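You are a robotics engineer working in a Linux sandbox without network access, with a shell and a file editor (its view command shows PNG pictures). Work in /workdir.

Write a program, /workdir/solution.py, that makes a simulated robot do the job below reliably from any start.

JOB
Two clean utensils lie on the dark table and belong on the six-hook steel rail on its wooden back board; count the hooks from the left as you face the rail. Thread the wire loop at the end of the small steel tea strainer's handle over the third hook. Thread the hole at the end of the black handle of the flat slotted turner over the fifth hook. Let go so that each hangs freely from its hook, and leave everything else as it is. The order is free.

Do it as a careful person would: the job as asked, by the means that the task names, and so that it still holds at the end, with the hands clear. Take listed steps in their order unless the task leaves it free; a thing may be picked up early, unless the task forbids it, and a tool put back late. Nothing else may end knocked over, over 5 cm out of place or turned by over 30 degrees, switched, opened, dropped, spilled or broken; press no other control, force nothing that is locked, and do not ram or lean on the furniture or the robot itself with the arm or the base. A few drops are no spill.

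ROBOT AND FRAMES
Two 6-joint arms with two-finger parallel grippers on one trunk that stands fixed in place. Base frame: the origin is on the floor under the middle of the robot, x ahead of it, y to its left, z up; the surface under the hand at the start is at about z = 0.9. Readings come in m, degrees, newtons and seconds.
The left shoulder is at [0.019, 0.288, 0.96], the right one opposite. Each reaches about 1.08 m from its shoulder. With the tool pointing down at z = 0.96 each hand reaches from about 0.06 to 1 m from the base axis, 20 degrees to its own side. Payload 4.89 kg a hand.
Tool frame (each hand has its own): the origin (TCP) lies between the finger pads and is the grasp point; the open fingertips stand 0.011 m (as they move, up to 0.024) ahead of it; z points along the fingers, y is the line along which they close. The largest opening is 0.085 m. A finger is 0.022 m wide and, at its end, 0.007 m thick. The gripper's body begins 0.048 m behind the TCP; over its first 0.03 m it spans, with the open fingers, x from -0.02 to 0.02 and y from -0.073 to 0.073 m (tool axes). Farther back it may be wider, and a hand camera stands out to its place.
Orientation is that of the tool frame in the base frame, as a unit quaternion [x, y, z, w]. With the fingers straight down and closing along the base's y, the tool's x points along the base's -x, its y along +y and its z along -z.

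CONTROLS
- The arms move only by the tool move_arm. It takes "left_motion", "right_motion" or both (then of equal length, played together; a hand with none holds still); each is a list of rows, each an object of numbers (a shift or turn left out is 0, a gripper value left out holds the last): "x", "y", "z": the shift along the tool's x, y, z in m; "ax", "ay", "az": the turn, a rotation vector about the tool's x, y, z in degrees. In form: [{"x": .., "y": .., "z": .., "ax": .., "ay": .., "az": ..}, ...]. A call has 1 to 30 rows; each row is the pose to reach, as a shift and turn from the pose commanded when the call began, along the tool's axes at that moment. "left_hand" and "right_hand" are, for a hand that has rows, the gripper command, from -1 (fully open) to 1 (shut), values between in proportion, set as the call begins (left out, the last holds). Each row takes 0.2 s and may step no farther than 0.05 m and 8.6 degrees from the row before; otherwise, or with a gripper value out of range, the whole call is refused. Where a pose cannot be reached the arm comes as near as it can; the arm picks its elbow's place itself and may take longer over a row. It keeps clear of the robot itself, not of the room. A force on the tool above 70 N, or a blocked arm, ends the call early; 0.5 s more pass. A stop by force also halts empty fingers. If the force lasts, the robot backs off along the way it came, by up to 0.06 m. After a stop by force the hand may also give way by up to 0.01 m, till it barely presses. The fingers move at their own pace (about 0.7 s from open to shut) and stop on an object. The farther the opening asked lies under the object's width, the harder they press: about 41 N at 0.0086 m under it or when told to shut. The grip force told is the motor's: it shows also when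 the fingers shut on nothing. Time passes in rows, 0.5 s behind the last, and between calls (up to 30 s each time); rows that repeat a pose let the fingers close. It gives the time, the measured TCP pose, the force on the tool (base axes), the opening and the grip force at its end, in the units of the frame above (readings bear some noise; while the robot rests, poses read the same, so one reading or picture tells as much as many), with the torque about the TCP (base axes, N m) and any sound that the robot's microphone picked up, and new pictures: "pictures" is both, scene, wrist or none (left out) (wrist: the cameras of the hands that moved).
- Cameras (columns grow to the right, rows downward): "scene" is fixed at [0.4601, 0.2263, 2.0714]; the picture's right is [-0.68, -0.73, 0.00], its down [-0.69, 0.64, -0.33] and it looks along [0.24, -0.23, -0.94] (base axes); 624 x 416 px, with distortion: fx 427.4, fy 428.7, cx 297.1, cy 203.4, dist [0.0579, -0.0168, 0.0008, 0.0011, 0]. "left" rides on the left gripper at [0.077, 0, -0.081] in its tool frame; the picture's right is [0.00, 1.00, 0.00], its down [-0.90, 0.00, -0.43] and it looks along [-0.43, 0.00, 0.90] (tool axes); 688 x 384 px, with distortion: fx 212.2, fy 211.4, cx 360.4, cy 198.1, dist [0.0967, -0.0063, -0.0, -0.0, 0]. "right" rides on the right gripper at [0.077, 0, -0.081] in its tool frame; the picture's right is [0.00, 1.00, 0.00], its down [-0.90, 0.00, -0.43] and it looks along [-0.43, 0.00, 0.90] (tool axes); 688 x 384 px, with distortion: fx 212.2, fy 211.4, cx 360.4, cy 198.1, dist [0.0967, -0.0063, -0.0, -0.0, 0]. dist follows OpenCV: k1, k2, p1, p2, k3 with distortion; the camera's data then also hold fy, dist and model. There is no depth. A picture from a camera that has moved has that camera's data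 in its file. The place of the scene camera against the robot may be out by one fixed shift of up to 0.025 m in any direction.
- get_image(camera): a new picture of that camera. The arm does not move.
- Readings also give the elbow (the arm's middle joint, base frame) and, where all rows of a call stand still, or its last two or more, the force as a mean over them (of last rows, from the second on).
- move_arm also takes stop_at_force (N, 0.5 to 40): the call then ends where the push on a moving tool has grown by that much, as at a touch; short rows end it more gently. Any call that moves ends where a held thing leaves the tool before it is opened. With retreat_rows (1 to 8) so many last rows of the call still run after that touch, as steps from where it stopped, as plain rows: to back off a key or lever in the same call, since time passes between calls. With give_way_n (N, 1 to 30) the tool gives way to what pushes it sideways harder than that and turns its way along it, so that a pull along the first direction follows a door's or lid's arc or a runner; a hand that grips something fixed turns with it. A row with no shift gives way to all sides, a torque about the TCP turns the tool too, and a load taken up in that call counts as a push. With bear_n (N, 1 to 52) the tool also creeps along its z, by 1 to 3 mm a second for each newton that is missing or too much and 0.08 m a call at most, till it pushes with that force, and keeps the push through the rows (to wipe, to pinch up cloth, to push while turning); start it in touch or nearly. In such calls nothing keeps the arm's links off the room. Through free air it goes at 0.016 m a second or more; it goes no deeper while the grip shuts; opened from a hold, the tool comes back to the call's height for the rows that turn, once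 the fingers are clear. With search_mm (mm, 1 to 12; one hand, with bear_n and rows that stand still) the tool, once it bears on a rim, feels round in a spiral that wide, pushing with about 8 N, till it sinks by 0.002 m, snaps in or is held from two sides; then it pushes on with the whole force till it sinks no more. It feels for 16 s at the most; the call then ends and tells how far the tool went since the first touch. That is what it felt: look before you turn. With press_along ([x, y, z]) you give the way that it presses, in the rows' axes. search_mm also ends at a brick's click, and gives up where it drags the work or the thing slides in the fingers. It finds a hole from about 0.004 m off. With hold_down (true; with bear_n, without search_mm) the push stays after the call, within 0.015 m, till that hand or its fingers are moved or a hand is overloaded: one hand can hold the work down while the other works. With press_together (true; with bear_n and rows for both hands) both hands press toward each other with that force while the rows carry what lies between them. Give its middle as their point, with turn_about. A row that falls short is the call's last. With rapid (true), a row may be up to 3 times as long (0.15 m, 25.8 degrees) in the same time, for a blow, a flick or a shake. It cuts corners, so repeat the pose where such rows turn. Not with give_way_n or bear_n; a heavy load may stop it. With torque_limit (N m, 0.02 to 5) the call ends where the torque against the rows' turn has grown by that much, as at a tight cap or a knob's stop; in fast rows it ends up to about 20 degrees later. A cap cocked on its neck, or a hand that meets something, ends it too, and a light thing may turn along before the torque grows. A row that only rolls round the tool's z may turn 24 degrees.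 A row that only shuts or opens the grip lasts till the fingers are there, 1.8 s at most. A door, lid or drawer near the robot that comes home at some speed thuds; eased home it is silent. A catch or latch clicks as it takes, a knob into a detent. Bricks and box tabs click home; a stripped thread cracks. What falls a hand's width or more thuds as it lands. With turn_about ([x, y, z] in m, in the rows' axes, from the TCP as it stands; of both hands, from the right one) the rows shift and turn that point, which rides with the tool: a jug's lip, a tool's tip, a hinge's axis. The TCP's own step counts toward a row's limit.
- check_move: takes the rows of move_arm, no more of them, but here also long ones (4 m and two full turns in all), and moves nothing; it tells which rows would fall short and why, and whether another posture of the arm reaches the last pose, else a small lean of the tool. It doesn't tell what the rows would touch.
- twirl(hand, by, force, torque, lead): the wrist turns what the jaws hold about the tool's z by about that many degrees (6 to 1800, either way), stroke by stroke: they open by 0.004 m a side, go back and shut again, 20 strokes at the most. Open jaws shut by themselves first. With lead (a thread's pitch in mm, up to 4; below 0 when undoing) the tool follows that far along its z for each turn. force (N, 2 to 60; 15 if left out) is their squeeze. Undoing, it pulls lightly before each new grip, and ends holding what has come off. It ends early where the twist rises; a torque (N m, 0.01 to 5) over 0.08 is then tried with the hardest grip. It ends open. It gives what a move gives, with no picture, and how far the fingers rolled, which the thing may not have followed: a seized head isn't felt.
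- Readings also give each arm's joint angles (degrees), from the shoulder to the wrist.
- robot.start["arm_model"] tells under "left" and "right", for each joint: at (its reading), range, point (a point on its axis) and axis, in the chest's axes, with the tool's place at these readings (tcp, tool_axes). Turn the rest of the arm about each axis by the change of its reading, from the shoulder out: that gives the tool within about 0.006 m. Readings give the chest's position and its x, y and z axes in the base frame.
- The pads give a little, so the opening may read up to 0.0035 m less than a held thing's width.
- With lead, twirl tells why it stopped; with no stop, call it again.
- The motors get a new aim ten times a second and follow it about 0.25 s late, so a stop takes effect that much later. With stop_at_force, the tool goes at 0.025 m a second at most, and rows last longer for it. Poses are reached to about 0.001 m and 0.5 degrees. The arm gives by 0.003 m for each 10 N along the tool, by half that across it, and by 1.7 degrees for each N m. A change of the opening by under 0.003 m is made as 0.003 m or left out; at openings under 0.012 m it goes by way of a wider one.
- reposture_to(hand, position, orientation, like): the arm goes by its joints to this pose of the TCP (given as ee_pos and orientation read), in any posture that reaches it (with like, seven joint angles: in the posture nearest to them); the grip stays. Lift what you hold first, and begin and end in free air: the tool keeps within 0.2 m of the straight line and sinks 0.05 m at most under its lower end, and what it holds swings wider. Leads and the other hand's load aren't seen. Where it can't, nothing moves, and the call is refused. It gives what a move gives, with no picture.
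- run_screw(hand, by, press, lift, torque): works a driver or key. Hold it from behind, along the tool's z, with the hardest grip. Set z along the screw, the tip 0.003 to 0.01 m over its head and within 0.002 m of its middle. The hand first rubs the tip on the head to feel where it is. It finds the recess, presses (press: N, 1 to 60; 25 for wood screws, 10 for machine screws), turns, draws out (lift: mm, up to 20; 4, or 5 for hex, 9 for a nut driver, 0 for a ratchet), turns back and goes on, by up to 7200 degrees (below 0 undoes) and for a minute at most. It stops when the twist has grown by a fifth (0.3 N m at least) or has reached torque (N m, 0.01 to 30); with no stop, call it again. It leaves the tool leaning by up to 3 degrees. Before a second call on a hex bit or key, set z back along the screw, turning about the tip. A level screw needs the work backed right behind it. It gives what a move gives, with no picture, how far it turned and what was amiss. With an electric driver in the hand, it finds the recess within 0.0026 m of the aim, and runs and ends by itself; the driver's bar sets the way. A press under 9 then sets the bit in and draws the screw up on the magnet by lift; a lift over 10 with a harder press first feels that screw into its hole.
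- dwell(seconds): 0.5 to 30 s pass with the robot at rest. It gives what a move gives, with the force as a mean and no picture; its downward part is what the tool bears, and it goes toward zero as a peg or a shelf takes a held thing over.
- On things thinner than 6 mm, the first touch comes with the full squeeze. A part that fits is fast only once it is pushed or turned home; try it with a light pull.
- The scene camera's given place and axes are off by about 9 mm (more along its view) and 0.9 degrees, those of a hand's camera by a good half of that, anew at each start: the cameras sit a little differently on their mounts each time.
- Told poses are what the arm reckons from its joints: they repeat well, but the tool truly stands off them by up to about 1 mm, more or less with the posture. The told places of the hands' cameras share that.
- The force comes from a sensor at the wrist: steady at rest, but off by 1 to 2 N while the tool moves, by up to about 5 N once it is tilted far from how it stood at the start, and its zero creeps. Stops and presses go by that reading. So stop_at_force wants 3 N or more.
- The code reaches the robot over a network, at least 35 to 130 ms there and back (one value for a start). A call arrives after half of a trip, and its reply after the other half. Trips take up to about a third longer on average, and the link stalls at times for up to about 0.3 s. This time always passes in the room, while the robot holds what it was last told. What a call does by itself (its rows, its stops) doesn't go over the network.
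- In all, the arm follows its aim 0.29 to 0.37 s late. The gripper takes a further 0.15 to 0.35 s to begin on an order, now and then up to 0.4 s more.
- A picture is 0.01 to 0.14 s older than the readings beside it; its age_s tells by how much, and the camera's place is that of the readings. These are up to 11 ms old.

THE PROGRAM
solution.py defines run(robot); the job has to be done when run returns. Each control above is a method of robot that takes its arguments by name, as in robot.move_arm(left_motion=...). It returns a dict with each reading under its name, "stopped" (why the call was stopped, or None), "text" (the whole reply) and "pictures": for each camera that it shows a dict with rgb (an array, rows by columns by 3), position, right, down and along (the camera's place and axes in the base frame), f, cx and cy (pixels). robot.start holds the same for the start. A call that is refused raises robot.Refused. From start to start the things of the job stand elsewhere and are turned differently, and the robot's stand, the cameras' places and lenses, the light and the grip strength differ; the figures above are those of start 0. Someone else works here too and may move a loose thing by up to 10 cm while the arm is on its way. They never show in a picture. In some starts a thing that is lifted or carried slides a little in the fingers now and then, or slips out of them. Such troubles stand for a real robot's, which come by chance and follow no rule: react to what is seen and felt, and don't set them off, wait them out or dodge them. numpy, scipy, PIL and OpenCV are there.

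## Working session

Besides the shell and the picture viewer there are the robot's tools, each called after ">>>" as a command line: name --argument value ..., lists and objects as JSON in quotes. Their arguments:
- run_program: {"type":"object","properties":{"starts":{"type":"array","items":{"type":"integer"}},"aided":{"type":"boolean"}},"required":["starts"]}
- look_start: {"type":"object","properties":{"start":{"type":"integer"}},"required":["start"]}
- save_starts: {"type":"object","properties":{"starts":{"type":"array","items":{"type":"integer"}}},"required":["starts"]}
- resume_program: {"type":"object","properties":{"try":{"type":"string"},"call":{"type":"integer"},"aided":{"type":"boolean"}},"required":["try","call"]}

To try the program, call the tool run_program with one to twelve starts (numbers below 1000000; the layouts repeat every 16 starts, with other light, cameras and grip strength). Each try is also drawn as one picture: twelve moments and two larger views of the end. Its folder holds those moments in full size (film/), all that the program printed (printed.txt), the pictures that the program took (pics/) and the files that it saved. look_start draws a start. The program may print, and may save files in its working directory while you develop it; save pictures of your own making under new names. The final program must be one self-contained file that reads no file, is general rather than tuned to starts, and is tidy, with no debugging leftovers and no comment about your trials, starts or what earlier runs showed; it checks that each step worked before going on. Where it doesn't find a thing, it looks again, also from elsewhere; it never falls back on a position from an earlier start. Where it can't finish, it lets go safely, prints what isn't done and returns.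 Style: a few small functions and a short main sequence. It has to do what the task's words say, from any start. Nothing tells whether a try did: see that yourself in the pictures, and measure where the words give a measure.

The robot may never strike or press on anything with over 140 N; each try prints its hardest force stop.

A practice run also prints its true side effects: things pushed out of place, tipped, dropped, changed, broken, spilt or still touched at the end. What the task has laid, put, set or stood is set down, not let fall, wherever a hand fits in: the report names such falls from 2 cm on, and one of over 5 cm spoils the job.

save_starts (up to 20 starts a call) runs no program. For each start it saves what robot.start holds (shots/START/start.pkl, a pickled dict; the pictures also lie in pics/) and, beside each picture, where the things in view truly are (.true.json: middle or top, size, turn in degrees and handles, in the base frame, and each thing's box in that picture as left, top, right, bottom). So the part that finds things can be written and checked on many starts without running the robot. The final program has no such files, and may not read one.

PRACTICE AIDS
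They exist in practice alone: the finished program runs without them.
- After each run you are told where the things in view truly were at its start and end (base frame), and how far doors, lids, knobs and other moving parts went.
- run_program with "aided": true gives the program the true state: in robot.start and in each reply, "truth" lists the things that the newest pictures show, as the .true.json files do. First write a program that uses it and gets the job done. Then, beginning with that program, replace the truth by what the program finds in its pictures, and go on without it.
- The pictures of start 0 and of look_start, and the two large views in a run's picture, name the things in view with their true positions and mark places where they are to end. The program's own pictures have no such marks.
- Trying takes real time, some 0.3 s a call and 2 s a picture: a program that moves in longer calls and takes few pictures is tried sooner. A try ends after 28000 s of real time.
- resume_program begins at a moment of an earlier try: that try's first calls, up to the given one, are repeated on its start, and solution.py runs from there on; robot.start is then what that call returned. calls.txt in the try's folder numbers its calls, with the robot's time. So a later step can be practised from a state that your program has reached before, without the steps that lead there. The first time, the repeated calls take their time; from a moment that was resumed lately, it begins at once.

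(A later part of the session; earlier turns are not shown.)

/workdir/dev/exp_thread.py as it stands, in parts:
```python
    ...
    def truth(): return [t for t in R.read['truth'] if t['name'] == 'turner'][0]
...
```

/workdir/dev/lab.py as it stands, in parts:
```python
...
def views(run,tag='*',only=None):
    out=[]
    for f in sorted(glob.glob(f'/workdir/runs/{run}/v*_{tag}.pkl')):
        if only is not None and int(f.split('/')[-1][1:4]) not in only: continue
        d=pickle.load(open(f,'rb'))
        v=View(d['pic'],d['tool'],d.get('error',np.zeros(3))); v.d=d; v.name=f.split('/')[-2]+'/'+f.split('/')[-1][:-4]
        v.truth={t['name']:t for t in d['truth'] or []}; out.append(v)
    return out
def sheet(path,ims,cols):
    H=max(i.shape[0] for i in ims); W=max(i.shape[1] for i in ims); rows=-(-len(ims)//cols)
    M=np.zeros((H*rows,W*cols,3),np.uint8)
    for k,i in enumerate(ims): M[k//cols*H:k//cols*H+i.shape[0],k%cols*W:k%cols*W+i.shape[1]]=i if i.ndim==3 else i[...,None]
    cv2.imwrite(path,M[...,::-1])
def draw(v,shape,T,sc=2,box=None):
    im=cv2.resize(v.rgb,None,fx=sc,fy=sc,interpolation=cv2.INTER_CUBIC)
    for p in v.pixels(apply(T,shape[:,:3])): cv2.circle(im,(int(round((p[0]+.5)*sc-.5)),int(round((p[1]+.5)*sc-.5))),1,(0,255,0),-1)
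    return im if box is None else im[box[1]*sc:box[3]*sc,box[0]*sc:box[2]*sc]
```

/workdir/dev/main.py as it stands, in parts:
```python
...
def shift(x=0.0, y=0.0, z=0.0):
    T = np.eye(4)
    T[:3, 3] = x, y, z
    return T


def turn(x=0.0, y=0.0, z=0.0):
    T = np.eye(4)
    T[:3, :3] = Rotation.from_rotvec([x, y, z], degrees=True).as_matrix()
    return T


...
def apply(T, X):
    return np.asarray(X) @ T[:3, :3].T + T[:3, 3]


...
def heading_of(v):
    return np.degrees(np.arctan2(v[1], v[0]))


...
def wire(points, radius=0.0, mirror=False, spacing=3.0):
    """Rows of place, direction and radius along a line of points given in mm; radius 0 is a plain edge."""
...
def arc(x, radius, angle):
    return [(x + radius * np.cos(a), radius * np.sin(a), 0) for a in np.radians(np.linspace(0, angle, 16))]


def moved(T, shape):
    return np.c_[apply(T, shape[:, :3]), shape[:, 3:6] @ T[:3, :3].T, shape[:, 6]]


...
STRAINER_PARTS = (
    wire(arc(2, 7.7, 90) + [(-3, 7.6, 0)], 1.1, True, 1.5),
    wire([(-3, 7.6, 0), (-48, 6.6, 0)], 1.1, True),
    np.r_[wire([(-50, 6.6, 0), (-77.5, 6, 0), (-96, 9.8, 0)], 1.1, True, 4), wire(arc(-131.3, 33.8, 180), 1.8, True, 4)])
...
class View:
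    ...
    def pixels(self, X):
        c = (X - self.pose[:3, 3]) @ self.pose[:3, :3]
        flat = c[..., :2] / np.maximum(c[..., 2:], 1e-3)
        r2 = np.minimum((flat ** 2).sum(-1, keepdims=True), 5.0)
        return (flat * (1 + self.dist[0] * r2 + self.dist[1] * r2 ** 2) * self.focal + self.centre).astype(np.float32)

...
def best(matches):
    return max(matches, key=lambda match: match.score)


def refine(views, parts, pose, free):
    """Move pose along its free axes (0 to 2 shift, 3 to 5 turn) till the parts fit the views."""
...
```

View /workdir/view/a.png

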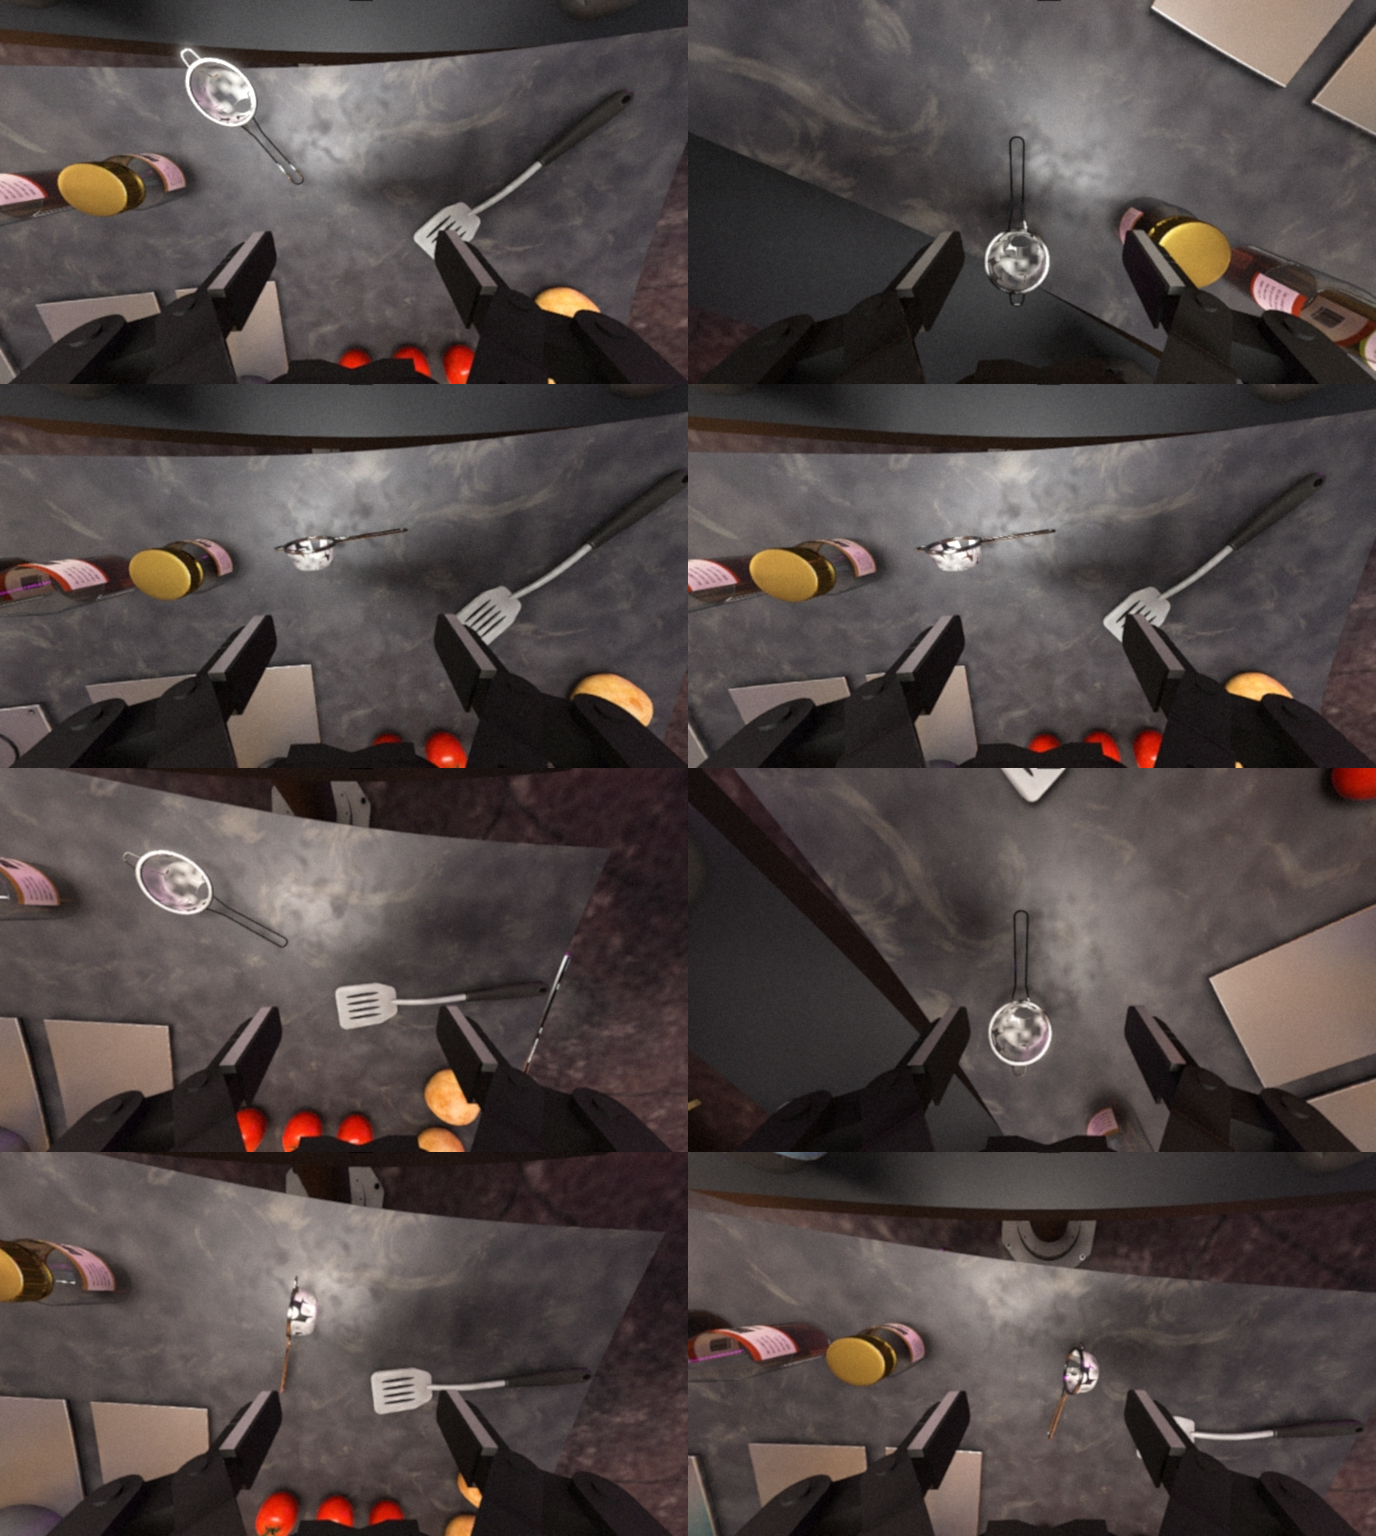

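View /workdir/view/b.png

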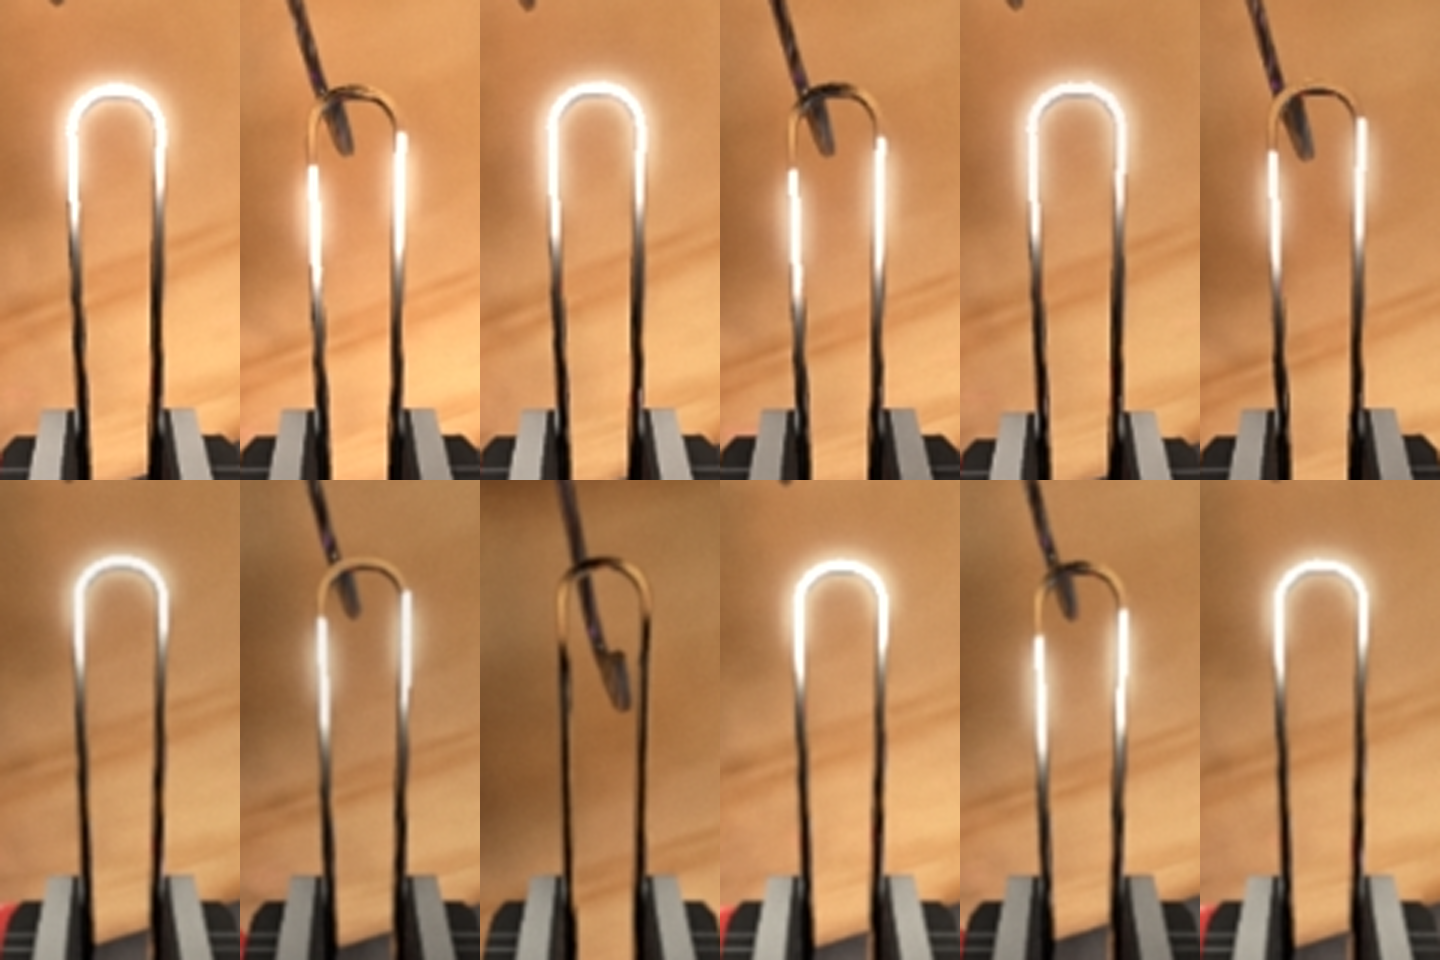

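```bash
cd /workdir/dev; cat > t15.py <<'E'
from lab import *
ims=[]
for run,ns in (('022_start1',(16,17,18,19,20,21,28,29)),('022_start11',(14,15,16,17,18,19,26,27))):
    V=views(run,only=ns); t=V[2].truth['tea strainer']
    c,h=np.array(t['centre']),np.array(t['handles'][0]); hd=heading_of(h-c)
    M=[]
    for roll in (77,-77):
      for dy in (-6,0,6):
        G=shift(*h)@turn(z=hd+dy)@turn(y=11)@turn(x=roll)@shift(0.043)
        M.append(refine(V,STRAINER_PARTS,G,range(6)))
    m=best(M); T=m.pose
    print(run,m.score,T[:3,3]*1000,Rotation.from_matrix(T[:3,:3]).as_euler('ZYX',degrees=True),hd)
    np.save(f'/workdir/dev/side_{run}.npy',T)
    B=moved(turn(x=-90),wire(arc(-131.3,29,180),spacing=5))
    for v in V[::2]:
        p=v.pixels(apply(T,[[-0.1,0,0]]))[0].astype(int)
        ims.append(draw(v,np.vstack([np.vstack(STRAINER_PARTS)[::2],B]),T,4,(p[0]-45,max(0,p[1]-45),p[0]+45,p[1]+45)))
sheet('/workdir/view/a.png',ims,4)
E
python3 t15.py
```

```text
022_start1 0.3536158630099052 [315.4  48.9 910. ] [ 97.8  12.8 -74.2] 98.53076560994813
022_start11 0.43452653056010604 [541.   -8.8 908.8] [-15.6   9.8  78.1] -15.751173663453036
```

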